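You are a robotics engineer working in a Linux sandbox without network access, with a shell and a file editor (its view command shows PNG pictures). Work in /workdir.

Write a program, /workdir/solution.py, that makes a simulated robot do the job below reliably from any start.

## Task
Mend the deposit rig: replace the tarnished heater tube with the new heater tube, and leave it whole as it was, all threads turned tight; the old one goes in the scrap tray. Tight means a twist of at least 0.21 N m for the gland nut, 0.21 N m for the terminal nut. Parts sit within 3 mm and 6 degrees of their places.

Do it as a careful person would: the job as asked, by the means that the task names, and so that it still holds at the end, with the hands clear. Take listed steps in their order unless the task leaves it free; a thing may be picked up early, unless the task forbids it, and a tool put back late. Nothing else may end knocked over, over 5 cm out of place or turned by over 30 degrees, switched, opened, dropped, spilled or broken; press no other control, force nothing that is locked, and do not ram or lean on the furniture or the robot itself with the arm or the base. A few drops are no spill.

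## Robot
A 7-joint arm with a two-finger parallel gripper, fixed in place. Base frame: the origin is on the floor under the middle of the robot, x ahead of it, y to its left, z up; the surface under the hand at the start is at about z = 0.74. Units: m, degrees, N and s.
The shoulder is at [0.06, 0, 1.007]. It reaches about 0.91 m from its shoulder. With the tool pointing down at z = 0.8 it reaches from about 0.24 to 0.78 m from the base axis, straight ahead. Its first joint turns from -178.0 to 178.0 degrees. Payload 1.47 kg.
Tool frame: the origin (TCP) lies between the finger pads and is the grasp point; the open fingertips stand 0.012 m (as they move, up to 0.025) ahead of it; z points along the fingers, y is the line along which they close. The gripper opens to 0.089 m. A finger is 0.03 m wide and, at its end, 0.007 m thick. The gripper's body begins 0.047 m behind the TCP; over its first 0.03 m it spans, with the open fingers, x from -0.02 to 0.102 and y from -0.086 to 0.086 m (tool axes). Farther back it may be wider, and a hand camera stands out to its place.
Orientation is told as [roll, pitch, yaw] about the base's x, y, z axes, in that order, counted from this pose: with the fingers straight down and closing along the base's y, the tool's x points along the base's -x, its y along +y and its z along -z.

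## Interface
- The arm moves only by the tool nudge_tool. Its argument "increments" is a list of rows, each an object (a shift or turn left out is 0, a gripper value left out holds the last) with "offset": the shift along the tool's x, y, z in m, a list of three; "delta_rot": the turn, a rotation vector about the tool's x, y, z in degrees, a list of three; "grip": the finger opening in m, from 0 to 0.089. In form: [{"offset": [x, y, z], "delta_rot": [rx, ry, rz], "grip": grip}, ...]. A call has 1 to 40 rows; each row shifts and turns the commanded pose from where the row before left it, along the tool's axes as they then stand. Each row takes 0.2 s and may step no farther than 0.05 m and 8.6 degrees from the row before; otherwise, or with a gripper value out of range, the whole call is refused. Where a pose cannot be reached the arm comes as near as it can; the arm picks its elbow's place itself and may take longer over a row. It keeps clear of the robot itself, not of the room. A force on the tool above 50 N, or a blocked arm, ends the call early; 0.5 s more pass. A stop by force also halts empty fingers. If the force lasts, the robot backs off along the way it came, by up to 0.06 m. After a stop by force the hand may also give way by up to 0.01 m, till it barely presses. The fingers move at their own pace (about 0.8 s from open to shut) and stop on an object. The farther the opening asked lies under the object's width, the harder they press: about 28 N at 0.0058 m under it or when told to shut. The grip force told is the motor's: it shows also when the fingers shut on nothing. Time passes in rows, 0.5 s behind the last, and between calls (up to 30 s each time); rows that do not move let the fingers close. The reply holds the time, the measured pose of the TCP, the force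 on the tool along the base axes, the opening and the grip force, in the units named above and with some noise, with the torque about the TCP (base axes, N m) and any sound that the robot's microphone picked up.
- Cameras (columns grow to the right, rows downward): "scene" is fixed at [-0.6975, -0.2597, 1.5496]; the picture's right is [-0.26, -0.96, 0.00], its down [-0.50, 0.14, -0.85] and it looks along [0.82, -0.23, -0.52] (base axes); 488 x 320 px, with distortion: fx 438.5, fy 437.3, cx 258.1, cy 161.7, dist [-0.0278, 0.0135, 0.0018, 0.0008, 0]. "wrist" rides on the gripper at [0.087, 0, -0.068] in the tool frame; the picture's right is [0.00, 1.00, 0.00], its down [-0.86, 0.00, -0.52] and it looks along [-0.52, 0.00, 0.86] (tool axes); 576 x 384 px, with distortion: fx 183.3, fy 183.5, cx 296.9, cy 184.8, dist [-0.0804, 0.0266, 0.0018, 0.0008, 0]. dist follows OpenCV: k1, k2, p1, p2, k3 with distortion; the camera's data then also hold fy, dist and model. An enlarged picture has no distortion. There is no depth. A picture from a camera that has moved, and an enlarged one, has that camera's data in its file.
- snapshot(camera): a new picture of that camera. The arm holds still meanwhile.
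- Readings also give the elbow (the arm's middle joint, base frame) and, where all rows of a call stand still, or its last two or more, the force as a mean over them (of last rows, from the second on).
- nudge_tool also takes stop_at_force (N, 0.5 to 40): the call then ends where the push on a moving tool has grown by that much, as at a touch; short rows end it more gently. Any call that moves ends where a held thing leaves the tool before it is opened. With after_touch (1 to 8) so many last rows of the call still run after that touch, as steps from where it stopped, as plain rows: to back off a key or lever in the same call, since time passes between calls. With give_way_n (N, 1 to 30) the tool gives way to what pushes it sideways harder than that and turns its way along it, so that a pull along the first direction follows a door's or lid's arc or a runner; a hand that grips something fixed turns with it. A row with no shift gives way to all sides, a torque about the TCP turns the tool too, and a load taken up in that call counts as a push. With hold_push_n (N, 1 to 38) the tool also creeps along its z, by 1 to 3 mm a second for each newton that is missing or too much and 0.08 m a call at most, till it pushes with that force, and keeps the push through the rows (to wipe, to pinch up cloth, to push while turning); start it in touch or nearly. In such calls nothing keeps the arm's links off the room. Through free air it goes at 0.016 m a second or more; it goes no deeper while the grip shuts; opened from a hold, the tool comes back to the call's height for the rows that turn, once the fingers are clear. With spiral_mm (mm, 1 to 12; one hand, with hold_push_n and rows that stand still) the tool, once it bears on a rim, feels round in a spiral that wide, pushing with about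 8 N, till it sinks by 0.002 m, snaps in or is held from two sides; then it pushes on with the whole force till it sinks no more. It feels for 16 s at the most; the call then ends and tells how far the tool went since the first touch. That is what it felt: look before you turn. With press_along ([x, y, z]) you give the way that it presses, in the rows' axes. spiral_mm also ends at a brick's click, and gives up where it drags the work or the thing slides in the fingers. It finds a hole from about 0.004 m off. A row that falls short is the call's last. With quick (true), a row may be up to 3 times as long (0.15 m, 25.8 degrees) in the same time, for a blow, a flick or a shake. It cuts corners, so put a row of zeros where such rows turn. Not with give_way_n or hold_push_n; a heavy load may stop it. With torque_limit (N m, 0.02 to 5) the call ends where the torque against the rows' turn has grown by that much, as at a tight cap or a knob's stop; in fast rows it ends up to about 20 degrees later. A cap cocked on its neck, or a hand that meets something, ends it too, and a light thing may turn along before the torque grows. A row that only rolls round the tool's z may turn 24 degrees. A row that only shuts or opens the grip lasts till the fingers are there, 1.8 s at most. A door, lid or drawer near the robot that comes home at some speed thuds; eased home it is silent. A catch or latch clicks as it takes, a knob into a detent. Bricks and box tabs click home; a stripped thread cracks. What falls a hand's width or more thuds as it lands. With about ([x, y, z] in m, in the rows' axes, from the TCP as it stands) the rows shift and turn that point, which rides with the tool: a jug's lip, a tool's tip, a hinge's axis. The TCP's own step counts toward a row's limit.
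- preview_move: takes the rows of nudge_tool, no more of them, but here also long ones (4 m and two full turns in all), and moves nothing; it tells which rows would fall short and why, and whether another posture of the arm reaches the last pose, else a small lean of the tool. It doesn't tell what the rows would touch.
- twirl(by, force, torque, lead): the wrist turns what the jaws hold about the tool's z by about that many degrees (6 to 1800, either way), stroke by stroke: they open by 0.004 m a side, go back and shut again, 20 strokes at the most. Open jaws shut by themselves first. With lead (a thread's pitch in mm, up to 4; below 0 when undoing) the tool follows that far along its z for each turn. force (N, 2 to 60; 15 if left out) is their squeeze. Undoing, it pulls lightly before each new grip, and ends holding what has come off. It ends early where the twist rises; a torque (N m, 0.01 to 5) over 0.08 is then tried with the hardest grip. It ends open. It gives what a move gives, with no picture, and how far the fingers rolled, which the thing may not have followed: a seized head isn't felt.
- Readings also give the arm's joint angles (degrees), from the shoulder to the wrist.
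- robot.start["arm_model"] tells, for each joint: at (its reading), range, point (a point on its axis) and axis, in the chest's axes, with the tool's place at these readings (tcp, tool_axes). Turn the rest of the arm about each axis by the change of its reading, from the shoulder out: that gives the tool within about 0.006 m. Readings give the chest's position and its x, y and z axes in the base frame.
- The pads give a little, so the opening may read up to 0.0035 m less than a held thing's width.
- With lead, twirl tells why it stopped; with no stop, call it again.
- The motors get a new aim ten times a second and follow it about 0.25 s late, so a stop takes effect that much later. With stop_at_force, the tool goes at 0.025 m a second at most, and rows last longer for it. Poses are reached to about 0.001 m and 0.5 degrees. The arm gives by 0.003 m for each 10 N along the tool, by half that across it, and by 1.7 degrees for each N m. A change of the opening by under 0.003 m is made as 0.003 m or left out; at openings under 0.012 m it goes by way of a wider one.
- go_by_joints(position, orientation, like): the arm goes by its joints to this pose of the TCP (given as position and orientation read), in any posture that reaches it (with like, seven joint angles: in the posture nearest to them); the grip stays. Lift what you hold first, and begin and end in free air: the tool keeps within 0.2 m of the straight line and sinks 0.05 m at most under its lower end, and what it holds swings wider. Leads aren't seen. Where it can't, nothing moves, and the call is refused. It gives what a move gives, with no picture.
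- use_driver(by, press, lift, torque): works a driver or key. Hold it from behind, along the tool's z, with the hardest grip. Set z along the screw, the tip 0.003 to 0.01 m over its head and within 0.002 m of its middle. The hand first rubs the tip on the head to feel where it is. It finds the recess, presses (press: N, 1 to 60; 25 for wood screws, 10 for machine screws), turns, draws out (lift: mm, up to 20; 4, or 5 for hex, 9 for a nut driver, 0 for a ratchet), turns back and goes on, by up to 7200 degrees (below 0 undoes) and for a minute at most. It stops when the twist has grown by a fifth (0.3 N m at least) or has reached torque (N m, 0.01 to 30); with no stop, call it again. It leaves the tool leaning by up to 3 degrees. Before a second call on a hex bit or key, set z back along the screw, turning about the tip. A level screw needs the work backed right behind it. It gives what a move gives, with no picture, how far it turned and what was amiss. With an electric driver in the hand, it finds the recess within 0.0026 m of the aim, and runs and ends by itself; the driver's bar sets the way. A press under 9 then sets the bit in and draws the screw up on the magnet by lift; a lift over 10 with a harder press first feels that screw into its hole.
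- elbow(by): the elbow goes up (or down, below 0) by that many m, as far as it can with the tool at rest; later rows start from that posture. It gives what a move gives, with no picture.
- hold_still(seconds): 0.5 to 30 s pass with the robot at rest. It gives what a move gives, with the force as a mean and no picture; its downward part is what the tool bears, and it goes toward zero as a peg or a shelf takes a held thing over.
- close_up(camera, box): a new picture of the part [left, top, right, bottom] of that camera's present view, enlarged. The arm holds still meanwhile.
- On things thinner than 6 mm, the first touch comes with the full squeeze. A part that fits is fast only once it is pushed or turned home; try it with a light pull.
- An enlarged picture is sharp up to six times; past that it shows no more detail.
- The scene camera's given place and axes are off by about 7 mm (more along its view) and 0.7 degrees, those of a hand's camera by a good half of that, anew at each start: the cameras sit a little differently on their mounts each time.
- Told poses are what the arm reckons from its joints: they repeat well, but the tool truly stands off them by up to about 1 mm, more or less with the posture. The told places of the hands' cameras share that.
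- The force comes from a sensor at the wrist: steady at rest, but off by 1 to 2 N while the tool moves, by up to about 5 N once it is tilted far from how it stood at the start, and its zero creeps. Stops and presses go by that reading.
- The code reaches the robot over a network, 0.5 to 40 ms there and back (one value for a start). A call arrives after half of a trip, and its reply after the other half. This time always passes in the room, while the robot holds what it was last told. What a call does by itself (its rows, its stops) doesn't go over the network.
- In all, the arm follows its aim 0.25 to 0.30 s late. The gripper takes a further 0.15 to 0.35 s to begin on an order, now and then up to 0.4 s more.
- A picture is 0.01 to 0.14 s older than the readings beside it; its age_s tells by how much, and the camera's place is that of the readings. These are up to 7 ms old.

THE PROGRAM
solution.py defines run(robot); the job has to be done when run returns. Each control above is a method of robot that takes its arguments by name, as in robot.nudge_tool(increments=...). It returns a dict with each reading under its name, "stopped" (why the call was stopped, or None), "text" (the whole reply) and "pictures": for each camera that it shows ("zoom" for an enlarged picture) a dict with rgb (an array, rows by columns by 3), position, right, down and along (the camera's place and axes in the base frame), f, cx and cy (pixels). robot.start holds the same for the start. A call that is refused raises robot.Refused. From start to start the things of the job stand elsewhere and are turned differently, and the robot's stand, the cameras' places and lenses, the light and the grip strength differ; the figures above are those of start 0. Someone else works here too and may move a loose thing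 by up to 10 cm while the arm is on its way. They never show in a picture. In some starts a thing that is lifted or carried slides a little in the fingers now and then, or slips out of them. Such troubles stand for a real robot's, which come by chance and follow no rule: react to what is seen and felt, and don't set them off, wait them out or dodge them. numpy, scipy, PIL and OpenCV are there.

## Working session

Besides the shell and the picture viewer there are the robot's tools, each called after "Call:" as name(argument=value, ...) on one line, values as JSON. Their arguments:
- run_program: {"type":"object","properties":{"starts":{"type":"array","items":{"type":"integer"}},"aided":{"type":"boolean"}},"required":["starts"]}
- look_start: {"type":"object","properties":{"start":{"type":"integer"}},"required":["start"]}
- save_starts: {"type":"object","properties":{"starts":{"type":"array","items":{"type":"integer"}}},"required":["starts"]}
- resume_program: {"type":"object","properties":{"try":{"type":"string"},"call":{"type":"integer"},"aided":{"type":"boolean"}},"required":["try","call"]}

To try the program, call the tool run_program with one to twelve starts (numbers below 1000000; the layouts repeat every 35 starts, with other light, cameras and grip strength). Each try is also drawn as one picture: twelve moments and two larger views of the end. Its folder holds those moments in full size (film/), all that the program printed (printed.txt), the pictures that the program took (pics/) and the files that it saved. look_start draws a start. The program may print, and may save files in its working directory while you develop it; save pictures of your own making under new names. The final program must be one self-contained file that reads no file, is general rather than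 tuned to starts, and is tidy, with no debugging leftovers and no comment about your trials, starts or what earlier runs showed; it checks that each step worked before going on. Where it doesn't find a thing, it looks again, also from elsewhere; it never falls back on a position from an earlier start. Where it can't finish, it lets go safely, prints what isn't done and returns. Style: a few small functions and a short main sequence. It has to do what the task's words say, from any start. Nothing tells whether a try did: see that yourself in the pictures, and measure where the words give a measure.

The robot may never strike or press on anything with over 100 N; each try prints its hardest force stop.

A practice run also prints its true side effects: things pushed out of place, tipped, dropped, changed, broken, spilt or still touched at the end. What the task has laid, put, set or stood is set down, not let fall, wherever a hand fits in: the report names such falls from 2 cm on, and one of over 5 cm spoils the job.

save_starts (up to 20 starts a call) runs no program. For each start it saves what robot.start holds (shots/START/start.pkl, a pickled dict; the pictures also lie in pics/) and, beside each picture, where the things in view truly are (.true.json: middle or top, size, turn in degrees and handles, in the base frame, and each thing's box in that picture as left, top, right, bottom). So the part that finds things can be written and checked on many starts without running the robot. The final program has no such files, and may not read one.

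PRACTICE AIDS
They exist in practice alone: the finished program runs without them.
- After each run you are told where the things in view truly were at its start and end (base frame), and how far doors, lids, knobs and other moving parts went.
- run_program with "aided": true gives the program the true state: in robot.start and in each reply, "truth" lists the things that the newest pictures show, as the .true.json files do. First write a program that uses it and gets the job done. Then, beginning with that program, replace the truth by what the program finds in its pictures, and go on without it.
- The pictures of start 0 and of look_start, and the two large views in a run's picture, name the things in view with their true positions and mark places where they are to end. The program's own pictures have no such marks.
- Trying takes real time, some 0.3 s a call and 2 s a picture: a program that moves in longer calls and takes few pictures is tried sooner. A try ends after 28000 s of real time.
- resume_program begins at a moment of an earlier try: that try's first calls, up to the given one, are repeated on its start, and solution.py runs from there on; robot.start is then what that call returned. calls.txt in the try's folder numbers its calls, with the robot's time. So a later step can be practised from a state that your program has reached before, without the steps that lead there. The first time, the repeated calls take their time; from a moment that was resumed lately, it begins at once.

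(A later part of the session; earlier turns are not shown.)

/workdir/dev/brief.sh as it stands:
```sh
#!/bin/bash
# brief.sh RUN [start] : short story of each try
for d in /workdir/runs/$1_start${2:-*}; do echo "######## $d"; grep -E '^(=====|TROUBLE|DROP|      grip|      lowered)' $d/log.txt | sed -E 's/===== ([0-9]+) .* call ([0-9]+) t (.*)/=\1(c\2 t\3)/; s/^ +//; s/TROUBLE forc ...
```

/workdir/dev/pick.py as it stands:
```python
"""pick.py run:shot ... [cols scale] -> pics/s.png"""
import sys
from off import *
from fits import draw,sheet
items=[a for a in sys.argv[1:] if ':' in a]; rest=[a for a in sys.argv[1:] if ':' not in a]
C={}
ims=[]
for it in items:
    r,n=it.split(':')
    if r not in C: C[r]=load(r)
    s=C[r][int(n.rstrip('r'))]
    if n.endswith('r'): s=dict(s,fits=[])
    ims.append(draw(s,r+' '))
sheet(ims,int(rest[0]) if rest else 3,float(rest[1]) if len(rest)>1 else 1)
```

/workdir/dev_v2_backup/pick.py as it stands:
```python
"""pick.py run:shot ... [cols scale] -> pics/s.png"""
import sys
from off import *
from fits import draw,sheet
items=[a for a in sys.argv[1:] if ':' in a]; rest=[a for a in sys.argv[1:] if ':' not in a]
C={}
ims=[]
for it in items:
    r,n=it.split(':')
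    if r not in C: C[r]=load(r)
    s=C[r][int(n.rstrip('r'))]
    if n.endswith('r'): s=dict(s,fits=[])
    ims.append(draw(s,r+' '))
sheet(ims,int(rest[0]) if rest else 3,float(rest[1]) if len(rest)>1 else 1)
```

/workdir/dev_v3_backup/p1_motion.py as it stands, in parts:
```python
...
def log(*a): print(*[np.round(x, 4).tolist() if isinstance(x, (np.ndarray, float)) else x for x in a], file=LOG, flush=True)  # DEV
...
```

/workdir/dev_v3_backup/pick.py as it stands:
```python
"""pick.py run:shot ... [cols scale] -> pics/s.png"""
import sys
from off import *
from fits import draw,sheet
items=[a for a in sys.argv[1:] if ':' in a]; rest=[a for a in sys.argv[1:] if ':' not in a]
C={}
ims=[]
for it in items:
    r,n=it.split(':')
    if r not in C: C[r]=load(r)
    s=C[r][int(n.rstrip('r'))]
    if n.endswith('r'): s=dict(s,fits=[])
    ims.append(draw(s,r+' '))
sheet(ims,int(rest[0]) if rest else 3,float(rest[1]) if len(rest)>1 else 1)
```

Call:
run_program(starts=[1,7,8,9,10,11], aided=true)

```text
start 1: the program ran to its end; ended at 949 s after 408 calls; force stops 0; side effects: ht bush is still touched; picture: runs/027_start1/film.png
truly, at the start (base frame, m): new heater tube middle [0.262, 0.587, 0.824], turned -54.0 degrees; bus bar middle [0.385, 0.555, 0.895], turned 45.0 degrees; gland nut middle [0.346, 0.516, 0.867], turned 45.0 degrees; terminal nut middle [0.385, 0.555, 0.908], turned 45.0 degrees; tarnished heater tube middle [0.346, 0.516, 0.834], turned 45.0 degrees; tray top [0.552, 0.368, 0.744], turned -45.0 degrees
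truly, at the end (base frame, m): new heater tube middle [0.346, 0.516, 0.835], turned -93.0 degrees; insulator bush middle [0.407, 0.262, 0.763], turned 135.0 degrees; bus bar middle [0.358, 0.35, 0.745], turned -31.0 degrees; gland nut middle [0.222, 0.415, 0.755], turned 72.0 degrees; terminal nut middle [0.203, 0.441, 0.748], turned -159.0 degrees; tarnished heater tube middle [0.556, 0.367, 0.747], turned 45.0 degrees; tray top [0.552, 0.368, 0.744], turned -45.0 degrees; scrap tray middle [0.552, 0.368, 0.751], turned -45.0 degrees; heater tube holder middle [0.245, 0.607, 0.762], turned -55.0 degrees
Mishap: forced drop.
Mishap: forced drop.
Mishap: forced drop.
Mishap: forced drop.
Mishap: forced drop.
Mishap: the insulator bush is not in the fingers.
Mishap: a move was stopped: stopped in row 10: the arm was blocked (hand on something outside).
Mishap: a move was stopped: stopped in row 11: the arm was blocked (hand on something outside).
Mishap: a move was stopped: stopped in row 11: the arm was blocked (hand on something outside).
Not done: put back the insulator bush; put back the gland nut; put back the bus bar; put back the terminal nut

start 7: the program ran to its end; ended at 708 s after 254 calls; force stops 0; side effects: ht used was dropped, not set down; picture: runs/027_start7/film.png
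truly, at the start (base frame, m): new heater tube middle [0.43, 0.467, 0.824], turned -112.0 degrees; bus bar middle [0.565, 0.27, 0.895], turned 0.0 degrees; gland nut middle [0.51, 0.27, 0.867], turned 0.0 degrees; terminal nut middle [0.565, 0.27, 0.908], turned 0.0 degrees; tray top [0.55, 0.02, 0.744], turned -90.0 degrees
truly, at the end (base frame, m): new heater tube middle [0.43, 0.467, 0.824], turned -112.0 degrees; insulator bush middle [0.361, 0.259, 0.748], turned -77.0 degrees; bus bar middle [0.371, 0.119, 0.745], turned -90.0 degrees; gland nut middle [0.369, -0.02, 0.753], turned -92.0 degrees; terminal nut middle [0.515, -0.066, 0.757], turned 88.0 degrees; tarnished heater tube middle [0.523, 0.194, 0.76], turned 170.0 degrees; tray top [0.55, 0.021, 0.744], turned -90.0 degrees; scrap tray middle [0.55, 0.021, 0.751], turned -90.0 degrees; heater tube holder middle [0.439, 0.489, 0.762], turned -112.0 degrees; leaflet middle [0.847, 0.351, 0.873], turned -109.0 degrees
Mishap: forced drop.
Mishap: forced drop.
Mishap: forced drop.
Mishap: the fingers met something at the tarnished tube.
Mishap: the fingers met something at the tarnished tube.
Mishap: the fingers met something at the tarnished tube.
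Mishap: the fingers met something at the tarnished tube.
Not done: put the tarnished tube in the scrap tray; fit the new tube; put back the insulator bush; put back the gland nut; put back the bus bar; put back the terminal nut

start 8: the program ran to its end; ended at 1644 s after 506 calls; force stops 0; side effects: ht bar was dropped, not set down; ht gland was dropped, not set down; picture: runs/027_start8/film.png
truly, at the start (base frame, m): new heater tube middle [0.356, 0.451, 0.824], turned -57.0 degrees; bus bar middle [0.527, 0.484, 0.895], turned 45.0 degrees; gland nut middle [0.488, 0.445, 0.867], turned 45.0 degrees; terminal nut middle [0.527, 0.484, 0.908], turned 45.0 degrees; tarnished heater tube middle [0.488, 0.446, 0.834], turned 45.0 degrees; tray top [0.693, 0.297, 0.744], turned -45.0 degrees
truly, at the end (base frame, m): new heater tube middle [0.488, 0.446, 0.835], turned 120.0 degrees; bus bar middle [0.527, 0.484, 0.895], turned 42.0 degrees; gland nut middle [0.488, 0.445, 0.867], turned 103.0 degrees; terminal nut middle [0.527, 0.484, 0.908], turned 41.0 degrees; tarnished heater tube middle [0.695, 0.294, 0.747], turned 46.0 degrees; tray top [0.693, 0.297, 0.744], turned -45.0 degrees; heater tube holder middle [0.343, 0.471, 0.762], turned -57.0 degrees; leaflet middle [0.768, 0.668, 0.873], turned -38.0 degrees; scrap tray middle [0.693, 0.297, 0.751], turned -45.0 degrees
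Mishap: forced drop.
Mishap: the gland nut is not in the fingers.
Mishap: forced drop.
Mishap: forced drop.
Mishap: forced drop.
Mishap: the fingers met something at the tarnished tube.
Mishap: the fingers met something at the tarnished tube.
Mishap: forced drop.
Mishap: forced drop.
Mishap: forced drop.
The rig is mended.

start 9: the program ran to its end; ended at 1209 s after 425 calls; force stops 0; side effects: none; picture: runs/027_start9/film.png
truly, at the start (base frame, m): new heater tube middle [0.676, 0.057, 0.824], turned -57.0 degrees; bus bar middle [0.565, -0.13, 0.895], turned 0.0 degrees; gland nut middle [0.51, -0.13, 0.867], turned 0.0 degrees; terminal nut middle [0.565, -0.13, 0.908], turned 0.0 degrees; tray top [0.55, -0.38, 0.744], turned -90.0 degrees
truly, at the end (base frame, m): new heater tube middle [0.676, 0.057, 0.824], turned -57.0 degrees; insulator bush middle [0.51, -0.13, 0.865], turned -2.0 degrees; bus bar middle [0.371, -0.28, 0.745], turned -90.0 degrees; gland nut middle [0.51, -0.13, 0.873], turned -175.0 degrees; terminal nut middle [0.25, -0.347, 0.753], turned -126.0 degrees; tarnished heater tube middle [0.51, -0.13, 0.835], turned 0.0 degrees; tray top [0.55, -0.38, 0.744], turned -90.0 degrees; heater tube holder middle [0.663, 0.077, 0.762], turned -57.0 degrees; leaflet middle [0.906, -0.139, 0.873], turned -86.0 degrees; scrap tray middle [0.55, -0.38, 0.751], turned -90.0 degrees
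Mishap: forced drop.
Mishap: forced drop.
Mishap: the insulator bush was not found.
Mishap: the insulator bush was not found.
Mishap: the insulator bush was not found.
Mishap: the insulator bush was not found.
Mishap: the insulator bush was not found.
Not done: take off the insulator bush; put the tarnished tube in the scrap tray; fit the new tube; put back the insulator bush; put back the gland nut; put back the bus bar; put back the terminal nut

start 10: the program ran to its end; ended at 956 s after 357 calls; force stops 0; side effects: ht gland on the floor; picture: runs/027_start10/film.png
truly, at the start (base frame, m): new heater tube middle [0.524, -0.311, 0.824], turned -112.0 degrees; bus bar middle [0.52, -0.492, 0.895], turned -45.0 degrees; gland nut middle [0.481, -0.453, 0.867], turned -45.0 degrees; terminal nut middle [0.52, -0.492, 0.908], turned -45.0 degrees; tarnished heater tube middle [0.481, -0.453, 0.834], turned -45.0 degrees; tray top [0.332, -0.658, 0.744], turned -135.0 degrees
truly, at the end (base frame, m): new heater tube middle [0.524, -0.311, 0.824], turned -112.0 degrees; insulator bush middle [0.481, -0.453, 0.865], turned -45.0 degrees; bus bar middle [0.374, -0.526, 0.745], turned -28.0 degrees; gland nut middle [-1.125, -0.522, 0.013], turned 87.0 degrees; terminal nut middle [0.276, -0.461, 0.748], turned -135.0 degrees; tarnished heater tube middle [0.48, -0.453, 0.835], turned -45.0 degrees; tray top [0.332, -0.658, 0.744], turned -135.0 degrees; heater tube holder middle [0.533, -0.288, 0.762], turned -112.0 degrees; scrap tray middle [0.332, -0.658, 0.751], turned -135.0 degrees; leaflet middle [0.683, -0.675, 0.873], turned -146.0 degrees
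Mishap: forced drop.
Mishap: forced drop.
Mishap: the gland nut was not found.
Mishap: the gland nut was not found.
Mishap: the gland nut was not found.
Mishap: the gland nut was not found.
Not done: take off the gland nut; take off the insulator bush; put the tarnished tube in the scrap tray; fit the new tube; put back the insulator bush; put back the gland nut; put back the bus bar; put back the terminal nut

start 11: the program ran to its end; ended at 772 s after 280 calls; force stops 0; side effects: none; picture: runs/027_start11/film.png
truly, at the start (base frame, m): new heater tube middle [0.618, -0.131, 0.824], turned -61.0 degrees; bus bar middle [0.615, -0.28, 0.895], turned 0.0 degrees; gland nut middle [0.56, -0.28, 0.867], turned 0.0 degrees; terminal nut middle [0.615, -0.28, 0.908], turned 0.0 degrees; tray top [0.6, -0.53, 0.744], turned -90.0 degrees; heater tube holder middle [0.606, -0.11, 0.762], turned -61.0 degrees
truly, at the end (base frame, m): new heater tube middle [0.56, -0.28, 0.835], turned -48.0 degrees; insulator bush middle [0.564, -0.114, 0.747], turned -151.0 degrees; bus bar middle [0.61, -0.412, 0.745], turned -21.0 degrees; gland nut middle [0.421, -0.43, 0.753], turned 91.0 degrees; terminal nut middle [0.472, -0.48, 0.748], turned -154.0 degrees; tarnished heater tube middle [0.601, -0.547, 0.747], turned -1.0 degrees; tray top [0.6, -0.557, 0.744], turned -91.0 degrees; heater tube holder middle [0.605, -0.109, 0.762], turned -60.0 degrees
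Mishap: forced drop.
Mishap: forced drop.
Mishap: forced drop.
Mishap: the fingers met something at the insulator bush.
Mishap: the fingers met something at the insulator bush.
Mishap: the fingers met something at the insulator bush.
Mishap: the fingers met something at the insulator bush.
Mishap: the fingers met something at the insulator bush.
Not done: put back the insulator bush; put back the gland nut; put back the bus bar; put back the terminal nut
```

```bash
cd /workdir; dev/brief.sh 027
```

```text
######## /workdir/runs/027_start1
=1(c42 t71.7);DROP terminal nut at uv [-0.0746, -0.1002] z 0.9698;
=2(c73 t291.5);DROP bus bar at uv [-0.1237, -0.1375] z 0.9694;
=3(c96 t323.2);DROP gland nut at uv [-0.0719, -0.1489] z 0.9704;
=6(c175 t579.4);DROP new tube at uv [-0.0095, 0.1092] z 1.0115;low 0.7541
=7(c225 t643.1);grip 0 side -90 lean 0 awk 0;DROP insulator bush at uv [-0.1389, -0.2209] z 0.9403;grip 130 side -161 lean 30 awk 97;TROUBLE the insulator bush is not in the fingers;grip 114 side 60 lean 17 awk 90;low 0.7493;grip 107 side -90 lean 17 awk 0;low 0.7578;grip 107 side -90 lean 17 awk 0;low 0.7587;grip 23 side 145 lean 17 awk 0;low 0.7497;grip 19 side -138 lean 17 awk 0;TROUBLE a move was stopped: stopped in row 10: the arm was blocked (hand on something outside);TROUBLE a move was stopped: stopped in row 11: the arm was blocked (hand on something outside);TROUBLE a move was stopped: stopped in row 11: the arm was blocked (hand on something outside);
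Not done: put back the insulator bush; put back the gland nut; put back the bus bar; put back the terminal nut
######## /workdir/runs/027_start10
=2(c62 t300.5);DROP bus bar at uv [-0.0256, -0.1226] z 0.9705;
=3(c85 t331.4);DROP gland nut at uv [-0.0078, -0.0135] z 0.9699;TROUBLE the gland nut was not found;TROUBLE the gland nut was not found;TROUBLE the gland nut was not found;TROUBLE the gland nut was not found;
Not done: take off the gland nut; take off the insulator bush; put the tarnished tube in the scrap tray; fit the new tube; put back the insulator bush; put back the gland nut; put back the bus bar; put back the terminal nut
######## /workdir/runs/027_start11
=1(c42 t71.4);DROP terminal nut at uv [-0.1332, -0.1462] z 0.9707;
=2(c72 t294.9);DROP bus bar at uv [0.0231, -0.013] z 0.9703;
=4(c120 t503.0);DROP insulator bush at uv [-0.0361, -0.0189] z 0.9693;
=7(c214 t643.8);grip 580 side 118 lean 17 awk 555;TROUBLE the fingers met something at the insulator bush;grip 568 side 119 lean 17 awk 543;TROUBLE the fingers met something at the insulator bush;grip 567 side 119 lean 17 awk 542;TROUBLE the fingers met something at the insulator bush;grip 569 side 118 lean 17 awk 544;TROUBLE the fingers met something at the insulator bush;grip 567 side 119 lean 17 awk 542;TROUBLE the fingers met something at the insulator bush;
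Not done: put back the insulator bush; put back the gland nut; put back the bus bar; put back the terminal nut
######## /workdir/runs/027_start7
=1(c46 t76.2);DROP terminal nut at uv [0.0289, -0.0198] z 0.97;
=4(c143 t533.9);DROP insulator bush at uv [-0.1282, -0.0084] z 0.9687;
=5(c167 t567.5);DROP tarnished tube at uv [-0.0, -0.0937] z 1.0321;grip 298 side 78 lean -30 awk 320;TROUBLE the fingers met something at the tarnished tube;grip 298 side 78 lean -30 awk 320;TROUBLE the fingers met something at the tarnished tube;grip 298 side 78 lean -30 awk 320;TROUBLE the fingers met something at the tarnished tube;grip 298 side 78 lean -30 awk 320;TROUBLE the fingers met something at the tarnished tube;
Not done: put the tarnished tube in the scrap tray; fit the new tube; put back the insulator bush; put back the gland nut; put back the bus bar; put back the terminal nut
######## /workdir/runs/027_start8
=2(c62 t297.4);DROP bus bar at uv [-0.1403, -0.2896] z 0.8357;
=3(c85 t330.6);TROUBLE the gland nut is not in the fingers;DROP gland nut at uv [-0.1069, -0.0626] z 0.9698;
=4(c152 t825.8);DROP insulator bush at uv [-0.21, -0.15] z 0.8084;
=5(c174 t856.6);DROP tarnished tube at uv [-0.007, -0.0134] z 1.0444;grip 454 side -1 lean -30 awk 480;TROUBLE the fingers met something at the tarnished tube;grip 354 side 1 lean -30 awk 379;TROUBLE the fingers met something at the tarnished tube;low 0.7576
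=6(c296 t1043.3);DROP new tube at uv [-0.045, 0.048] z 1.0816;grip 118 side 21 lean -30 awk 142;low 0.7544
=7(c351 t1130.7);grip 0 side -90 lean 0 awk 0;DROP insulator bush at uv [-0.2097, -0.1507] z 0.7896;grip 0 side -90 lean 0 awk 0;low 0.9153;low 0.8607
=8(c390 t1189.4);grip 18 side -115 lean 17 awk 0;DROP gland nut at uv [-0.1293, -0.0532] z 0.9699;grip 0 side -90 lean 0 awk 0;low 0.8617
The rig is mended.
######## /workdir/runs/027_start9
=1(c42 t72.0);DROP terminal nut at uv [-0.1126, -0.1295] z 0.9693;
=3(c91 t334.4);DROP gland nut at uv [0.0003, 0.0002] z 0.9548;
=4(c120 t819.1);TROUBLE the insulator bush was not found;TROUBLE the insulator bush was not found;TROUBLE the insulator bush was not found;TROUBLE the insulator bush was not found;TROUBLE the insulator bush was not found;
Not done: take off the insulator bush; put the tarnished tube in the scrap tray; fit the new tube; put back the insulator bush; put back the gland nut; put back the bus bar; put back the terminal nut
```

```bash
cd /workdir && awk '/===== 7/,0' runs/027_start1/log.txt | grep -v '^   \.' | cut -c1-230; awk '/===== 7/,0' runs/027_start1/log.txt | grep -B6 -A1 -m1 'blocked' | cut -c1-230
```

```text
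===== 7 put back the insulator bush call 225 t 643.1
      sight 41 0.753 0.8725 [0.4025, 0.2613, 0.7398] z [0.0085, -0.0094, 0.9999] yaw -0.2529
   seen insulator bush [0.4025, 0.2613, 0.7398] [[0.402, 0.262, 0.748], [0.74, 0.757], -45.0, 0]
      grip 0 side -90 lean 0 awkward 0
DROP insulator bush at uv [-0.1389, -0.2209] z 0.9403
TROUBLE forced drop
      sight 43 0.3396 0.5887 [0.4199, 0.2823, 0.74] z [-0.0045, 0.0022, 1.0] yaw -0.0005
   seen insulator bush None [[0.419, 0.291, 0.748], [0.738, 0.757], -26.0, 90]
   hints 44 [[0.4208, 0.2888, 0.75]] [[0.419, 0.291, 0.748], [0.738, 0.757], -26.0, 90]
      sight 45 0.6899 0.7825 [0.4226, 0.2979, 0.7469] z [-0.4404, -0.8978, -0.0039] yaw 63.6931
   seen insulator bush [0.4226, 0.2979, 0.7469] [[0.419, 0.291, 0.748], [0.738, 0.757], -26.0, 90]
      grip 130 side -161 lean 30 awkward 97
TROUBLE the insulator bush is not in the fingers
      sight 47 0.1348 0.0 [0.3976, 0.2921, 0.7475] z [0.8165, 0.5774, -0.0029] yaw -145.1601
   seen insulator bush None [[0.44, 0.347, 0.748], [0.737, 0.758], -165.0, 90]
   hints 48 [[0.4438, 0.3476, 0.75]] [[0.44, 0.347, 0.748], [0.737, 0.758], -165.0, 90]
      sight 49 0.7046 0.7751 [0.4427, 0.3385, 0.7475] z [-0.2554, 0.9667, -0.0181] yaw -80.633
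   seen insulator bush [0.4427, 0.3385, 0.7475] [[0.44, 0.347, 0.748], [0.737, 0.758], -165.0, 90]
      grip 114 side 60 lean 17 awkward 90
      hold 50 insulator bush 0.7839 was [-11.865, 0.0, 27.4195] is [-11.6506, 0.121, 27.4239] z [0.9529, -0.0005, -0.3034] [0.4014, 0.2613, 0.7755] [[0.401, 0.261, 0.785], [0.776, 0.793], -120.0, 1]
      lowered insulator bush [0.4016, 0.2611, 0.7493]
      sight 51 0.3335 0.0518 [0.4145, 0.2483, 0.7475] z [-0.4115, -0.9113, -0.0152] yaw 72.6205
   seen insulator bush None [[0.403, 0.227, 0.748], [0.74, 0.757], 125.0, 180]
   hints 52 [[0.4049, 0.2265, 0.75]] [[0.403, 0.227, 0.748], [0.74, 0.757], 125.0, 180]
      sight 53 0.7113 0.9501 [0.4035, 0.2267, 0.7578] z [0.0043, -0.015, -0.9999] yaw 179.9096
   seen insulator bush [0.4035, 0.2267, 0.7578] [[0.403, 0.227, 0.748], [0.74, 0.757], 125.0, 180]
      grip 107 side -90 lean 17 awkward 0
      hold 54 insulator bush 0.6949 was [-3.8973, -0.0, 13.2256] is [-5.4243, 0.0701, 14.9597] z [0.2982, 0.0009, 0.9545] [0.4012, 0.2539, 0.78] [[0.401, 0.262, 0.781], [0.772, 0.79], -176.0, 91]
      lowered insulator bush [0.4021, 0.253, 0.7578]
      sight 55 0.069 0.0 [0.3905, 0.2626, 0.7475] z [0.8636, 0.5041, -0.0009] yaw -149.7291
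   seen insulator bush None [[0.402, 0.261, 0.759], [0.75, 0.768], -176.0, 91]
   hints 56 [[0.412, 0.2133, 0.75]] [[0.402, 0.261, 0.759], [0.75, 0.768], -176.0, 91]
      sight 57 0.7238 0.946 [0.4108, 0.2136, 0.7573] z [0.0034, -0.0154, -0.9999] yaw -179.9922
   seen insulator bush [0.4108, 0.2136, 0.7573] [[0.402, 0.261, 0.759], [0.75, 0.768], -176.0, 91]
      grip 107 side -90 lean 17 awkward 0
      hold 58 insulator bush 0.6896 was [-3.1097, 0.0, 13.8783] is [-4.561, 0.0415, 15.2613] z [0.3021, 0.0017, 0.9533] [0.4011, 0.2545, 0.7808] [[0.401, 0.263, 0.782], [0.771, 0.792], 1.0, 91]
      lowered insulator bush [0.4012, 0.2543, 0.7587]
      sight 59 0.0903 0.0 [0.3904, 0.2743, 0.7475] z [0.6636, 0.7481, 0.0003] yaw 48.4827
   seen insulator bush None [[0.409, 0.208, 0.748], [0.737, 0.758], 100.0, 90]
   hints 60 [[0.4094, 0.2076, 0.75]] [[0.409, 0.208, 0.748], [0.737, 0.758], 100.0, 90]
      sight 61 0.707 0.9057 [0.4173, 0.2091, 0.7473] z [-0.9862, -0.165, -0.0134] yaw 6.4779
   seen insulator bush [0.4173, 0.2091, 0.7473] [[0.409, 0.208, 0.748], [0.737, 0.758], 100.0, 90]
      grip 23 side 145 lean 17 awkward 0
      hold 62 insulator bush 0.741 was [-10.9245, 0.0, 26.5333] is [-11.0496, 0.2749, 26.903] z [0.9518, -0.0117, -0.3066] [0.403, 0.2624, 0.7748] [[0.403, 0.262, 0.784], [0.775, 0.792], -47.0, 1]
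      lowered insulator bush [0.4023, 0.2625, 0.7497]
      sight 63 0.6598 0.8024 [0.4027, 0.2536, 0.7467] z [-0.0558, -0.9984, -0.0075] yaw 86.9924
   seen insulator bush [0.4027, 0.2536, 0.7467] [[0.402, 0.246, 0.748], [0.737, 0.758], -3.0, 90]
      sight 64 0.6743 0.7989 [0.4027, 0.2534, 0.7471] z [-0.0547, -0.9985, -0.0076] yaw 87.2245
   seen insulator bush [0.4027, 0.2534, 0.7471] [[0.402, 0.246, 0.748], [0.737, 0.758], -3.0, 90]
      grip 19 side -138 lean 17 awkward 0
      hold 65 insulator bush 0.7462 was [-11.7414, -0.0, 27.2644] is [-12.8926, 0.0474, 27.7335] z [0.9526, 0.0018, -0.3041] [0.4014, 0.2619, 0.7741] [[0.401, 0.261, 0.783], [0.775, 0.792], 135.0, 0]
TROUBLE a move was stopped: stopped in row 10: the arm was blocked (hand on something outside)
      hold 67 insulator bush 0.7441 was [-12.8926, 0.0474, 27.7335] is [-12.8158, 0.0563, 27.638] z [0.9531, 0.0021, -0.3028] [0.4035, 0.2618, 0.7743] [[0.403, 0.261, 0.783], [0.775, 0.792], 135.0, 1]
TROUBLE a move was stopped: stopped in row 11: the arm was blocked (hand on something outside)
      hold 69 insulator bush 0.7469 was [-12.8158, 0.0563, 27.638] is [-12.8173, 0.0427, 27.6505] z [0.9528, 0.0028, -0.3036] [0.4045, 0.2617, 0.774] [[0.404, 0.261, 0.783], [0.774, 0.792], 135.0, 2]
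TROUBLE a move was stopped: stopped in row 11: the arm was blocked (hand on something outside)
      hold 71 insulator bush 0.7543 was [-12.8173, 0.0427, 27.6505] is [-12.8335, 0.0294, 27.6675] z [0.9528, 0.0031, -0.3035] [0.4044, 0.2621, 0.7741] [[0.404, 0.262, 0.783], [0.774, 0.792], 135.0, 2]
   .  t 905.4 [0.4012, 0.2345, 0.7906] [0.1, -17.1, 86.9] F [0.5, -0.5, 0.1] T [0.09, 0.08, 0.02] w 0.0144 28.1 q7 84.2  
   .  t 907.3 [0.4017, 0.2346, 0.9704] [0.1, -17.1, 86.9] F [0.2, -0.6, -0.1] T [0.12, 0.05, 0.0] w 0.0144 27.9 q7 122.3  
   .  t 914.9 [0.4018, 0.2395, 0.9698] [-0.1, 73.3, -90.2] F [-0.3, -1.0, -0.6] T [0.11, 0.03, 0.01] w 0.0144 28.1 q7 56.2  
   .  t 916.6 [0.4014, 0.2392, 0.7939] [0.0, 73.3, -90.2] F [0.0, -1.1, -0.2] T [0.06, 0.05, 0.06] w 0.0144 27.3 q7 40.7  
   .  t 917.6 [0.4013, 0.239, 0.7944] [-0.1, 73.3, -90.3] F [-0.2, -1.1, -0.3] T [0.09, 0.04, 0.04] w 0.0144 27.8 q7 40.8  
      hold 65 insulator bush 0.7462 was [-11.7414, -0.0, 27.2644] is [-12.8926, 0.0474, 27.7335] z [0.9526, 0.0018, -0.3041] [0.4014, 0.2619, 0.7741] [[0.401, 0.261, 0.783], [0.775, 0.792], 135.0, 0]
   .  t 921.6 [0.4034, 0.2388, 0.7779] [2.9, 72.9, -87.5] F [-0.3, -1.1, -0.5] T [0.1, 0.04, 0.01] w 0.0144 28.0 q7 38.5 STOP stopped in row 10: the arm was blocked (hand on something outside) the wrist leant on something, up to 5
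TROUBLE a move was stopped: stopped in row 10: the arm was blocked (hand on something outside)
```

```bash
cd /workdir && for f in $(grep -l 'held thing left' runs/0[12]*/log.txt); do echo "## $f"; grep -B5 -m2 'STOP.*held thing left' $f | grep '^   \.' | cut -c1-75,95-190 ; done 2>/dev/null | cut -c1-190 | head -70
```

```text
## runs/023_start2/log.txt
   .  t 523.5 [0.5106, -0.33, 0.9325] [0.1, 0.0, 179.0] F [0.0, 0.1, -0.3] 4] w 0.0308 0.2 q7 -37.2  
   .  t 525.6 [0.5105, -0.3303, 0.8916] [0.1, -0.1, 179.0] F [-0.2, 0.1, -0, -0.04] w 0.0308 0.0 q7 -37.5  
   .  t 527.0 [0.5105, -0.3303, 0.8917] [0.1, 0.0, 179.0] F [-0.1, 0.2, -0. -0.04] w 0.0148 27.6 q7 -37.5  
   .  t 530.1 [0.5104, -0.3298, 0.9575] [0.1, 0.0, 179.0] F [-0.1, 0.0, -0.0.04] w 0.0148 28.1 q7 -37.0  
   .  t 531.0 [0.5101, -0.3308, 0.9851] [0.1, 0.0, 179.0] F [-0.1, -0.2, -0 -0.04] w 0.0148 27.9 q7 -37.0  
   .  t 533.7 [0.3841, -0.5234, 0.9858] [-0.2, -0.2, 99.5] F [0.3, 0.2, -0.-0.04] w 0.0 22.2 q7 14.9 STOP stopped in row 11: the held thing left the tool heard: thud
   .  t 533.7 [0.3841, -0.5234, 0.9858] [-0.2, -0.2, 99.5] F [0.3, 0.2, -0.-0.04] w 0.0 22.2 q7 14.9 STOP stopped in row 11: the held thing left the tool heard: thud
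## runs/025_start38/log.txt
   .  t 58.8 [0.537, 0.1962, 0.9424] [0.1, -0.1, -157.6] F [-0.2, 0.2, -0.2-0.01] w 0.0059 27.2 q7 0.1  
   .  t 60.2 [0.5364, 0.1962, 1.0819] [0.1, -0.2, -157.6] F [-0.1, 0.2, -0. 0.0] w 0.0059 27.2 q7 0.1  
   .  t 61.7 [0.511, 0.0699, 1.0815] [-0.1, 0.0, -179.6] F [-0.1, 0.4, 0.1].0] w 0.0059 26.6 q7 8.7  
   .  t 62.5 [0.5112, 0.07, 1.0771] [0.0, 0.0, -179.6] F [0.1, 0.3, -0.2] T w 0.0059 27.0 q7 8.7  
   .  t 64.7 [0.5116, -0.1313, 1.0819] [-0.1, -0.1, -179.6] F [0.0, 0.3, 0.0.0] w 0.0 23.4 q7 -16.2 STOP stopped in row 6: the held thing left the tool heard: thud
## runs/025_start40/log.txt
   .  t 68.2 [0.3111, 0.4086, 1.0805] [0.1, 0.0, -134.7] F [0.1, -0.1, 0.0]01] w 0.0059 26.5 q7 13.3  
   .  t 70.0 [0.4534, 0.2684, 1.0807] [0.1, 0.0, -134.7] F [0.1, -0.2, 0.3]] w 0.0059 26.4 q7 -11.0  
   .  t 70.7 [0.4535, 0.2683, 1.0746] [0.1, 0.0, -134.7] F [-0.2, -0.4, 0.4.0] w 0.0059 26.7 q7 -10.9  
   .  t 71.5 [0.4533, 0.2683, 1.0802] [0.1, -0.1, -134.7] F [0.1, -0.2, -0.0.01] w 0.0059 26.8 q7 -10.9  
   .  t 73.1 [0.3435, 0.3775, 1.0806] [0.1, 0.0, -134.7] F [-0.1, 0.0, 0.3]0] w 0.0 22.3 q7 7.8 STOP stopped in row 5: the held thing left the tool heard: thud
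## runs/025_start41/log.txt
   .  t 66.5 [0.4088, -0.3118, 1.0809] [0.0, 0.0, 135.7] F [0.2, -0.2, -0.4.02] w 0.006 26.5 q7 2.5  
   .  t 68.3 [0.2692, -0.4553, 1.0812] [0.0, 0.0, 135.7] F [0.0, -0.2, -0.30] w 0.006 26.9 q7 -21.8  
   .  t 69.0 [0.2696, -0.455, 1.0758] [0.0, 0.0, 135.7] F [0.0, -0.2, -0.1]] w 0.006 26.9 q7 -21.8  
   .  t 69.9 [0.2696, -0.4551, 1.0808] [0.0, 0.1, 135.7] F [0.0, 0.0, -0.4]01] w 0.006 27.0 q7 -21.8  
   .  t 71.6 [0.3952, -0.3262, 1.081] [0.0, 0.1, 135.7] F [0.3, 0.1, -0.2] ] w 0.0 21.1 q7 0.2 STOP stopped in row 6: the held thing left the tool heard: thud
## runs/025_start43/log.txt
   .  t 63.9 [0.4172, 0.3761, 1.0762] [0.0, -0.1, -134.6] F [0.0, 0.2, -0.10] w 0.0059 26.8 q7 1.6  
   .  t 65.6 [0.5596, 0.2354, 1.0814] [0.0, -0.1, -134.6] F [-0.6, 0.1, -0. 0.01] w 0.0059 26.5 q7 -20.8  
   .  t 66.4 [0.5597, 0.235, 1.076] [0.0, -0.1, -134.6] F [0.0, 0.3, -0.3] 2] w 0.0059 26.9 q7 -20.7  
   .  t 68.3 [0.4164, 0.3761, 1.0806] [0.0, -0.1, -134.6] F [0.0, 0.4, -0.5.02] w 0.0 23.3 q7 1.8 STOP stopped in row 6: the held thing left the tool heard: thud
## runs/026_start6/log.txt
   .  t 399.3 [0.4808, -0.3824, 0.8888] [0.5, 0.2, -55.0] F [0.2, -0.6, -0.0.01] w 0.0452 0.0 q7 -164.2  fingers rolled: -890.0 | strokes: 6
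   .  t 462.3 [0.4813, -0.3822, 0.8921] [-0.6, 0.4, -64.8] F [0.1, -0.3, 0.0.01] w 0.0456 0.0 q7 -154.9  fingers rolled: -710.0 | strokes: 5
   .  t 525.2 [0.4808, -0.3818, 0.8993] [-0.8, 0.2, -64.3] F [0.3, -0.1, -1-0.01] w 0.0296 27.4 q7 -155.5 STOP it has come off its thread and is still held fingers rolled:
   .  t 527.9 [0.4808, -0.3819, 0.956] [-0.7, 0.2, -64.3] F [0.1, -0.5, -1.0.01] w 0.0296 27.5 q7 -155.9  
   .  t 528.8 [0.4809, -0.3817, 0.9699] [-0.8, 0.3, -64.3] F [0.3, -0.6, -1-0.01] w 0.0296 27.9 q7 -156.0  
   .  t 533.5 [0.3807, -0.3546, 0.9706] [-0.4, 0.5, 134.2] F [0.0, -0.1, -0.01] w 0.0 21.7 q7 -2.7 STOP stopped in row 21: the held thing left the tool heard: thud
   .  t 533.5 [0.3807, -0.3546, 0.9706] [-0.4, 0.5, 134.2] F [0.0, -0.1, -0.01] w 0.0 21.7 q7 -2.7 STOP stopped in row 21: the held thing left the tool heard: thud
## runs/027_start1/log.txt
   .  t 680.6 [0.4208, 0.2882, 0.9847] [0.1, 0.4, 134.9] F [0.3, 0.1, -0.2]03] w 0.0308 0.1 q7 82.0  
   .  t 683.7 [0.412, 0.2757, 0.9851] [-0.2, -29.9, 63.8] F [-0.1, -0.2, -0 0.01] w 0.0308 0.0 q7 112.4  
   .  t 685.3 [0.4113, 0.2758, 0.811] [-0.1, -29.9, 63.9] F [0.0, -0.1, -0.01] w 0.0308 0.0 q7 81.2  
   .  t 687.4 [0.412, 0.2758, 0.771] [-0.2, -29.9, 63.9] F [0.0, -0.1, -0.3.01] w 0.0308 0.0 q7 44.2  
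   .  t 688.6 [0.412, 0.2759, 0.7712] [-0.2, -29.9, 64.0] F [-0.1, -0.3, -0 0.01] w 0.0 22.6 q7 44.3 STOP stopped in row 1: the held thing left the tool 
```

```bash
cd /workdir && awk '/===== 3/,/TROUBLE the insulator/' runs/027_start9/log.txt | grep -v '^   \.' | cut -c1-200 | head -24; echo; awk '/===== 5/,0' runs/027_start7/log.txt | grep -v '^   \.' | cut -c1-200 | head -24;  echo; awk '/===== 3/,/===== 4/' runs/027_start8/log.txt | cut -c1-220 | head -24
```

```text
===== 3 take off the gland nut call 91 t 334.4
      sight 20 0.6894 0.8993 [0.5097, -0.1297, 0.8544] z [0.0, 0.0, 1.0] yaw 0.1477
   seen gland nut [0.5097, -0.1297, 0.8544] [[0.51, -0.13, 0.867], [0.855, 0.88], 0.0, 0]
DROP gland nut at uv [0.0003, 0.0002] z 0.9548
TROUBLE forced drop
      sight 22 0.578 0.2495 [0.5237, -0.1108, 0.7638] z [-0.9924, 0.1233, -0.003] yaw -7.0521
   seen gland nut [0.5237, -0.1108, 0.7638] [[0.51, -0.13, 0.873], [0.861, 0.886], -175.0, 0]
      sight 23 0.4713 0.3889 [0.524, -0.1076, 0.7619] z [-0.9939, 0.1099, -0.0005] yaw 1.0135
   seen gland nut [0.524, -0.1076, 0.7619] [[0.51, -0.13, 0.873], [0.861, 0.886], -175.0, 0]
===== 4 take off the insulator bush call 120 t 819.1
      sight 24 0.2763 0.0 [0.5061, -0.1295, 0.8631] z [0.0, 0.0, 1.0] yaw 0.3395
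   seen insulator bush None [[0.51, -0.13, 0.865], [0.857, 0.874], -2.0, 0]
      sight 25 0.2849 0.0 [0.506, -0.1337, 0.8762] z [0.0, 0.0, 1.0] yaw 0.3395
   seen insulator bush None [[0.51, -0.13, 0.865], [0.857, 0.874], -2.0, 0]
   hints 26 [] [[0.51, -0.13, 0.865], [0.857, 0.874], -2.0, 0]
   hints 27 [] [[0.51, -0.13, 0.865], [0.857, 0.874], -2.0, 0]
      sight 28 0.2955 0.0 [0.5131, -0.1266, 0.8583] z [0.0, 0.0, 1.0] yaw 0.3395
   seen insulator bush None [[0.51, -0.13, 0.865], [0.857, 0.874], -2.0, 0]
      sight 29 0.3019 0.0 [0.5127, -0.1336, 0.8859] z [0.0, 0.0, 1.0] yaw 0.3395
   seen insulator bush None [[0.51, -0.13, 0.865], [0.857, 0.874], -2.0, 0]
   hints 30 [] [[0.51, -0.13, 0.865], [0.857, 0.874], -2.0, 0]
   hints 31 [] [[0.51, -0.13, 0.865], [0.857, 0.874], -2.0, 0]
   hints 32 [] [[0.51, -0.13, 0.865], [0.857, 0.874], -2.0, 0]
   hints 33 [] [[0.51, -0.13, 0.865], [0.857, 0.874], -2.0, 0]

===== 5 put the tarnished tube in the scrap tray call 167 t 567.5
      sight 34 0.7779 None [0.5112, 0.2712, 0.756] z [0.0, 0.0, 1.0] yaw 0.084
   seen tarnished tube [0.5112, 0.2712, 0.756] [[0.51, 0.27, 0.835], [0.754, 0.915], 0.0, 0]
DROP tarnished tube at uv [-0.0, -0.0937] z 1.0321
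TROUBLE forced drop
      sight 36 0.7722 None [0.506, 0.1179, 0.7429] z [0.1991, 0.9796, 0.0287] yaw 85.5074
   seen tarnished tube [0.506, 0.1179, 0.7429] [[0.522, 0.194, 0.76], [0.749, 0.77], 170.0, 95]
      sight 37 0.7505 None [0.5062, 0.1184, 0.7431] z [0.1987, 0.9798, 0.0234] yaw 84.6687
   seen tarnished tube [0.5062, 0.1184, 0.7431] [[0.522, 0.194, 0.76], [0.749, 0.77], 170.0, 95]
      sight 38 0.6875 None [0.5513, 0.0191, 0.74] z [0.0, 0.0, 1.0] yaw -89.437
tray [[0.55, 0.02, 0.751], [0.74, 0.762], -90.0, 0]
      grip 298 side 78 lean -30 awkward 320
TROUBLE the fingers met something at the tarnished tube
      sight 40 0.7946 None [0.5053, 0.1156, 0.7432] z [0.2041, 0.9775, 0.0529] yaw 87.3708
   seen tarnished tube [0.5053, 0.1156, 0.7432] [[0.523, 0.194, 0.76], [0.749, 0.77], 170.0, 95]
      sight 41 0.6809 None [0.5512, 0.0193, 0.74] z [0.0, 0.0, 1.0] yaw -89.3044
tray [[0.55, 0.02, 0.751], [0.74, 0.762], -90.0, 0]
      grip 298 side 78 lean -30 awkward 320
TROUBLE the fingers met something at the tarnished tube
      sight 43 0.7845 None [0.5054, 0.1161, 0.743] z [0.2052, 0.9773, 0.0525] yaw 87.3071
   seen tarnished tube [0.5054, 0.1161, 0.743] [[0.523, 0.194, 0.76], [0.749, 0.77], 170.0, 95]
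      sight 44 0.6841 None [0.5513, 0.0196, 0.74] z [0.0, 0.0, 1.0] yaw -89.4641
tray [[0.55, 0.02, 0.751], [0.74, 0.762], -90.0, 0]
      grip 298 side 78 lean -30 awkward 320

===== 3 take off the gland nut call 85 t 330.6
   .  t 333.5 [0.4872, 0.4475, 0.9865] [0.0, -0.1, -135.0] F [-0.1, -0.3, 0.3] T [0.04, -0.02, 0.0] w 0.016 0.1 q7 6.7  
   .  t 334.5 [0.4865, 0.4477, 0.9499] [-0.1, -0.1, -135.1] F [0.1, -0.2, 0.4] T [0.03, 0.01, 0.0] w 0.016 0.0 q7 7.2  
   .  t 335.5 [0.4864, 0.4476, 0.9502] [-0.1, -0.1, -135.1] F [0.1, 0.0, 0.1] T [0.0, 0.02, 0.0] w 0.016 0.1 q7 7.2  
      sight 18 0.7221 0.9011 [0.4862, 0.447, 0.8548] z [0.0, 0.0, 1.0] yaw 44.8839
   seen gland nut [0.4862, 0.447, 0.8548] [[0.488, 0.445, 0.867], [0.855, 0.88], 45.0, 0]
   .  t 337.0 [0.4864, 0.4476, 0.9502] [-0.1, -0.1, -135.1] F [-0.1, -0.2, 0.2] T [0.02, -0.01, 0.0] w 0.046 0.1 q7 7.2  
   .  t 337.9 [0.4859, 0.4473, 0.9276] [-0.1, 0.1, -135.6] F [0.1, 0.1, 0.3] T [-0.02, 0.01, 0.01] w 0.046 0.1 q7 7.9  
   .  t 340.0 [0.4862, 0.4476, 0.888] [-0.1, 0.1, -135.6] F [0.2, -0.1, 0.4] T [0.0, 0.03, 0.01] w 0.046 0.0 q7 8.5  
   .  t 416.0 [0.4866, 0.4476, 0.896] [-0.6, -0.4, 44.5] F [0.4, 0.0, 0.1] T [-0.01, 0.06, 0.0] w 0.0455 0.1 q7 -160.5  fingers rolled: -901.0 | strokes: 7
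   .  t 478.7 [0.4869, 0.4474, 0.9008] [0.4, -0.3, 44.6] F [0.1, -0.2, 0.2] T [0.02, 0.02, 0.0] w 0.0455 0.0 q7 -161.7  fingers rolled: -720.0 | strokes: 5
   .  t 552.1 [0.4861, 0.4465, 0.9027] [-0.8, -0.1, 165.6] F [0.3, -0.2, 0.2] T [0.02, 0.04, 0.0] w 0.0455 0.1 q7 61.9  fingers rolled: -303.0 | strokes: 7
   .  t 618.8 [0.4874, 0.4472, 0.9171] [0.6, -1.4, 45.8] F [0.4, -0.8, 0.0] T [-0.03, 0.0, 0.0] w 0.006 27.2 q7 -163.4 STOP it has come off its thread and is still held fingers rolled: -960.0 | strokes: 6
TROUBLE the gland nut is not in the fingers
   .  t 619.9 [0.4874, 0.4472, 0.917] [0.6, -1.4, 45.8] F [0.4, -0.9, 0.2] T [-0.01, -0.02, 0.0] w 0.006 27.1 q7 -163.4  
   .  t 620.9 [0.4874, 0.4472, 0.917] [0.6, -1.4, 45.8] F [0.4, -0.8, 0.1] T [-0.04, -0.02, 0.0] w 0.006 26.9 q7 -163.4  
   .  t 622.0 [0.4874, 0.4472, 0.9171] [0.6, -1.4, 45.8] F [0.1, -0.4, 0.1] T [0.05, 0.02, -0.01] w 0.022 0.1 q7 -163.4  
   .  t 623.1 [0.4864, 0.447, 0.9857] [0.6, -1.4, 45.7] F [0.2, -0.1, 0.5] T [0.02, 0.03, 0.0] w 0.022 0.1 q7 -165.2  
   .  t 630.7 [0.4867, 0.4468, 0.9855] [-0.1, -0.2, 134.5] F [0.2, -0.4, 0.3] T [0.05, 0.04, 0.0] w 0.022 0.1 q7 92.4  
   .  t 631.4 [0.4866, 0.4469, 0.9854] [-0.1, -0.2, 134.7] F [0.1, -0.3, 0.2] T [0.04, 0.02, 0.0] w 0.022 0.0 q7 92.2  
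   .  t 632.4 [0.4866, 0.4469, 0.9853] [-0.1, -0.2, 134.7] F [0.2, -0.5, 0.3] T [0.07, 0.04, 0.0] w 0.022 0.1 q7 92.2  
      sight 20 0.4738 0.393 [0.4623, 0.4548, 0.7632] z [0.7531, 0.6578, -0.0093] yaw -140.0136
   seen gland nut [0.4623, 0.4548, 0.7632] [[0.488, 0.445, 0.873], [0.861, 0.886], 147.0, 0]
   .  t 638.0 [0.4866, 0.4469, 0.9853] [-0.1, -0.2, 134.7] F [0.1, -0.3, 0.2] T [0.04, 0.02, 0.01] w 0.022 0.0 q7 92.2  
```

```bash
cd /workdir && grep -v '^   \.' runs/027_start8/log.txt | grep -v '      sight' | cut -c1-200 | head -24; cat > dev/stats.py <<'E'
"""stats.py RUN.. : sightings vs truth"""
import sys,glob,re,ast,numpy as np
H={'terminal nut':.017,'bus bar':.01,'gland nut':.025,'insulator bush':.017,'tarnished tube':.161,'new tube':.161}
for run in sys.argv[1:]:
  for f in sorted(glob.glob(f'/workdir/runs/{run}_start*/log.txt')):
    last=None
    for l in open(f):
        m=re.match(r'\s+sight (\d+) (\S+) (\S+) (\[.*?\]) z (\[.*?\])',l)
        if m: last=(int(m[1]),float(m[2]),None if m[3]=='None' else float(m[3]),np.array(ast.literal_eval(m[4])),np.array(ast.literal_eval(m[5])))
        m=re.match(r'\s+seen (.*?) (None|\[.*?\]) (None|\[\[.*)',l)
        if m and last:
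            t=ast.literal_eval(m[3]); n,s,sh,p,z=last
            if t is None: continue
            mid=p+z*H[m[1]]/2; e=(mid-np.array(t[0]))*1000
            print(f.split('/')[-2],n,m[1].replace(' ','_'),'acc' if m[2]!='None' else 'rej','up' if z[2]>.7 else 'inv' if z[2]<-.7 else 'lie','rig' if mid[2]>.8 else 'tab',f'{s:.2f}',sh and f'{sh:.2f}',f'{np.linalg.norm(e):.1f}',np.round(e,1).tolist(),'tilt',t[3])
E
python dev/stats.py 026 027 > /tmp/st.txt; awk '$4=="acc" && $9>3' /tmp/st.txt; echo; awk '$4=="rej" && $9<10' /tmp/st.txt
```

```text
===== 0 find the rig, the tray and the new tube call 1 t 1.0
rig guess 3.0998468 [0.526, 0.49, 0.74] 36.4381
calibrate [0.6282, -1.5147, -1.7906, 0.3054, -1.621, -4.4073, 525.5316, 486.1108] [0.77, 0.78, 0.82, 0.78, 0.82, 0.8] [0.2, -0.2, -0.3, 0.3, -0.2, -0.8, -0.2, 0.2, -0.2, -0.3, 0.2, 0.3, -0.1, 0.3, 0.6
tray [[0.693, 0.297, 0.751], [0.74, 0.762], -45.0, 0]
holder [0.3457, 0.4672, 0.77] [[0.343, 0.471, 0.762], [0.74, 0.784], -57.0, 0]
   seen new tube [0.3544, 0.4521, 0.744] [[0.356, 0.451, 0.824], [0.744, 0.905], -57.0, 0]
===== 1 take off the terminal nut call 42 t 71.8
   seen terminal nut [0.5254, 0.4857, 0.8999] [[0.527, 0.484, 0.908], [0.9, 0.917], 45.0, 0]
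      hold 14 terminal nut 0.8231 was [-0.2871, -0.0, 27.9965] is [-0.8044, -0.1478, 36.3207] z [0.0093, 0.0121, -0.9999] [0.493, 0.2428, 0.7669] [[0.494, 0.24, 0.775], [0.766, 0.784], -44.0, 1]
      lowered terminal nut [0.4936, 0.2423, 0.7402]
===== 2 take off the bus bar call 62 t 297.4
   seen bus bar [0.5258, 0.4864, 0.8909] [[0.527, 0.484, 0.895], [0.89, 0.9], 45.0, 0]
DROP bus bar at uv [-0.1403, -0.2896] z 0.8357
TROUBLE forced drop
   seen bus bar [0.5935, 0.1492, 0.7391] [[0.593, 0.147, 0.745], [0.74, 0.75], -27.0, 0]
===== 3 take off the gland nut call 85 t 330.6
   seen gland nut [0.4862, 0.447, 0.8548] [[0.488, 0.445, 0.867], [0.855, 0.88], 45.0, 0]
TROUBLE the gland nut is not in the fingers
   seen gland nut [0.4623, 0.4548, 0.7632] [[0.488, 0.445, 0.873], [0.861, 0.886], 147.0, 0]
   seen gland nut None [[0.488, 0.445, 0.873], [0.861, 0.886], 147.0, 0]
   hints 22 [[0.4466, 0.4887, 0.75]] [[0.488, 0.445, 0.873], [0.861, 0.886], 147.0, 0]
   seen gland nut None [[0.488, 0.445, 0.873], [0.861, 0.886], 147.0, 0]
   hints 24 [[0.4995, 0.3906, 0.75]] [[0.488, 0.445, 0.873], [0.861, 0.886], 147.0, 0]
   seen gland nut None [[0.488, 0.445, 0.873], [0.861, 0.886], 147.0, 0]
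026_start6 22 gland_nut acc inv tab 0.69 0.82 10.2 [-7.5, 5.8, -3.7] tilt 165
026_start6 27 tarnished_tube acc lie tab 0.80 None 271.9 [-147.7, -211.8, -85.1] tilt 0
026_start6 32 new_tube acc up rig 0.75 None 184.3 [-157.8, -94.4, 12.0] tilt 0
026_start6 33 insulator_bush acc up tab 0.75 0.88 199.1 [-155.9, 42.0, -116.4] tilt 0
026_start6 36 gland_nut acc inv tab 0.69 0.82 9.9 [-7.2, 5.8, -3.7] tilt 165
026_start6 40 gland_nut acc lie tab 0.51 0.61 4.7 [1.3, -4.5, 0.4] tilt 90
027_start1 57 insulator_bush acc inv tab 0.72 0.95 49.4 [8.8, -47.5, -10.2] tilt 91
027_start11 33 tarnished_tube acc lie tab 0.77 None 3.2 [-2.3, -2.2, -0.1] tilt 90
027_start7 36 tarnished_tube acc lie tab 0.77 None 15.0 [0.0, 2.8, -14.8] tilt 95
027_start7 37 tarnished_tube acc lie tab 0.75 None 15.4 [0.2, 3.3, -15.0] tilt 95
027_start7 40 tarnished_tube acc lie tab 0.79 None 12.6 [-1.3, 0.3, -12.5] tilt 95
027_start7 43 tarnished_tube acc lie tab 0.78 None 12.8 [-1.1, 0.8, -12.8] tilt 95
027_start7 46 tarnished_tube acc lie tab 0.78 None 12.2 [-1.1, 0.4, -12.1] tilt 95
027_start8 20 gland_nut acc lie tab 0.47 0.39 112.6 [-16.3, 18.0, -109.9] tilt 0
027_start8 34 tarnished_tube acc up rig 0.76 None 3.1 [-0.7, 2.3, 1.9] tilt 0
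027_start8 38 tarnished_tube acc lie tab 0.61 None 109.4 [57.4, -13.5, -92.2] tilt 0
027_start8 41 tarnished_tube acc lie tab 0.64 None 111.6 [55.6, -12.1, -96.0] tilt 0
027_start8 53 tarnished_tube acc up rig 0.77 None 3.7 [-0.5, 2.9, 2.3] tilt 0
027_start9 22 gland_nut acc lie tab 0.58 0.25 111.2 [1.3, 20.7, -109.2] tilt 0
027_start9 23 gland_nut acc lie tab 0.47 0.39 113.6 [1.6, 23.8, -111.1] tilt 0

027_start1 43 insulator_bush rej up tab 0.34 0.59 8.7 [0.9, -8.7, 0.5] tilt 90
027_start8 28 gland_nut rej lie tab 0.44 0.67 3.7 [3.0, -2.0, 0.7] tilt 90
027_start9 24 insulator_bush rej up rig 0.28 0.0 7.7 [-3.9, 0.5, 6.6] tilt 0
027_start9 28 insulator_bush rej up rig 0.30 0.0 4.9 [3.1, 3.4, 1.8] tilt 0
027_start9 39 insulator_bush rej up rig 0.29 0.0 7.0 [-5.1, 0.5, 4.7] tilt 0
027_start9 43 insulator_bush rej up rig 0.28 0.0 4.3 [0.9, 2.9, -3.1] tilt 0
027_start9 54 insulator_bush rej up rig 0.28 0.0 7.6 [-3.9, 0.5, 6.5] tilt 0
027_start9 55 insulator_bush rej up rig 0.28 0.0 7.1 [-0.2, -1.8, 6.9] tilt 0
027_start9 58 insulator_bush rej up rig 0.27 0.0 7.2 [-4.9, 0.5, 5.3] tilt 0
027_start9 69 insulator_bush rej up rig 0.29 0.0 7.1 [-4.9, 0.6, 5.1] tilt 0
027_start9 73 insulator_bush rej up rig 0.29 0.0 2.9 [2.7, 1.0, 0.1] tilt 0
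027_start9 84 insulator_bush rej up rig 0.29 0.0 3.8 [2.8, 2.5, 0.1] tilt 0
027_start9 88 insulator_bush rej up rig 0.28 0.0 7.1 [-4.7, 0.3, 5.3] tilt 0
```

```bash
cd /workdir/dev && python pick.py 027_start8:38 027_start8:41 027_start8:37r 027_start9:22 027_start7:36 027_start7:35r 027_start8:28 027_start1:43 027_start1:46r 3 0.85; grep -B1 'seen gland' /workdir/runs/027_start8/log.txt | grep -A1 'sight 2[89]\|sight 3[01]' | cut -c1-180
```

```text
      sight 28 0.4407 0.6681 [0.4439, 0.3312, 0.7554] z [-0.8687, -0.4948, 0.0225] yaw -162.2817
   seen gland nut None [[0.43, 0.327, 0.755], [0.735, 0.775], 19.0, 90]
--
      sight 30 0.7176 0.6732 [0.4255, 0.34, 0.7546] z [0.3329, -0.943, -0.0052] yaw 108.4308
   seen gland nut [0.4255, 0.34, 0.7546] [[0.43, 0.327, 0.755], [0.735, 0.775], 19.0, 90]
```

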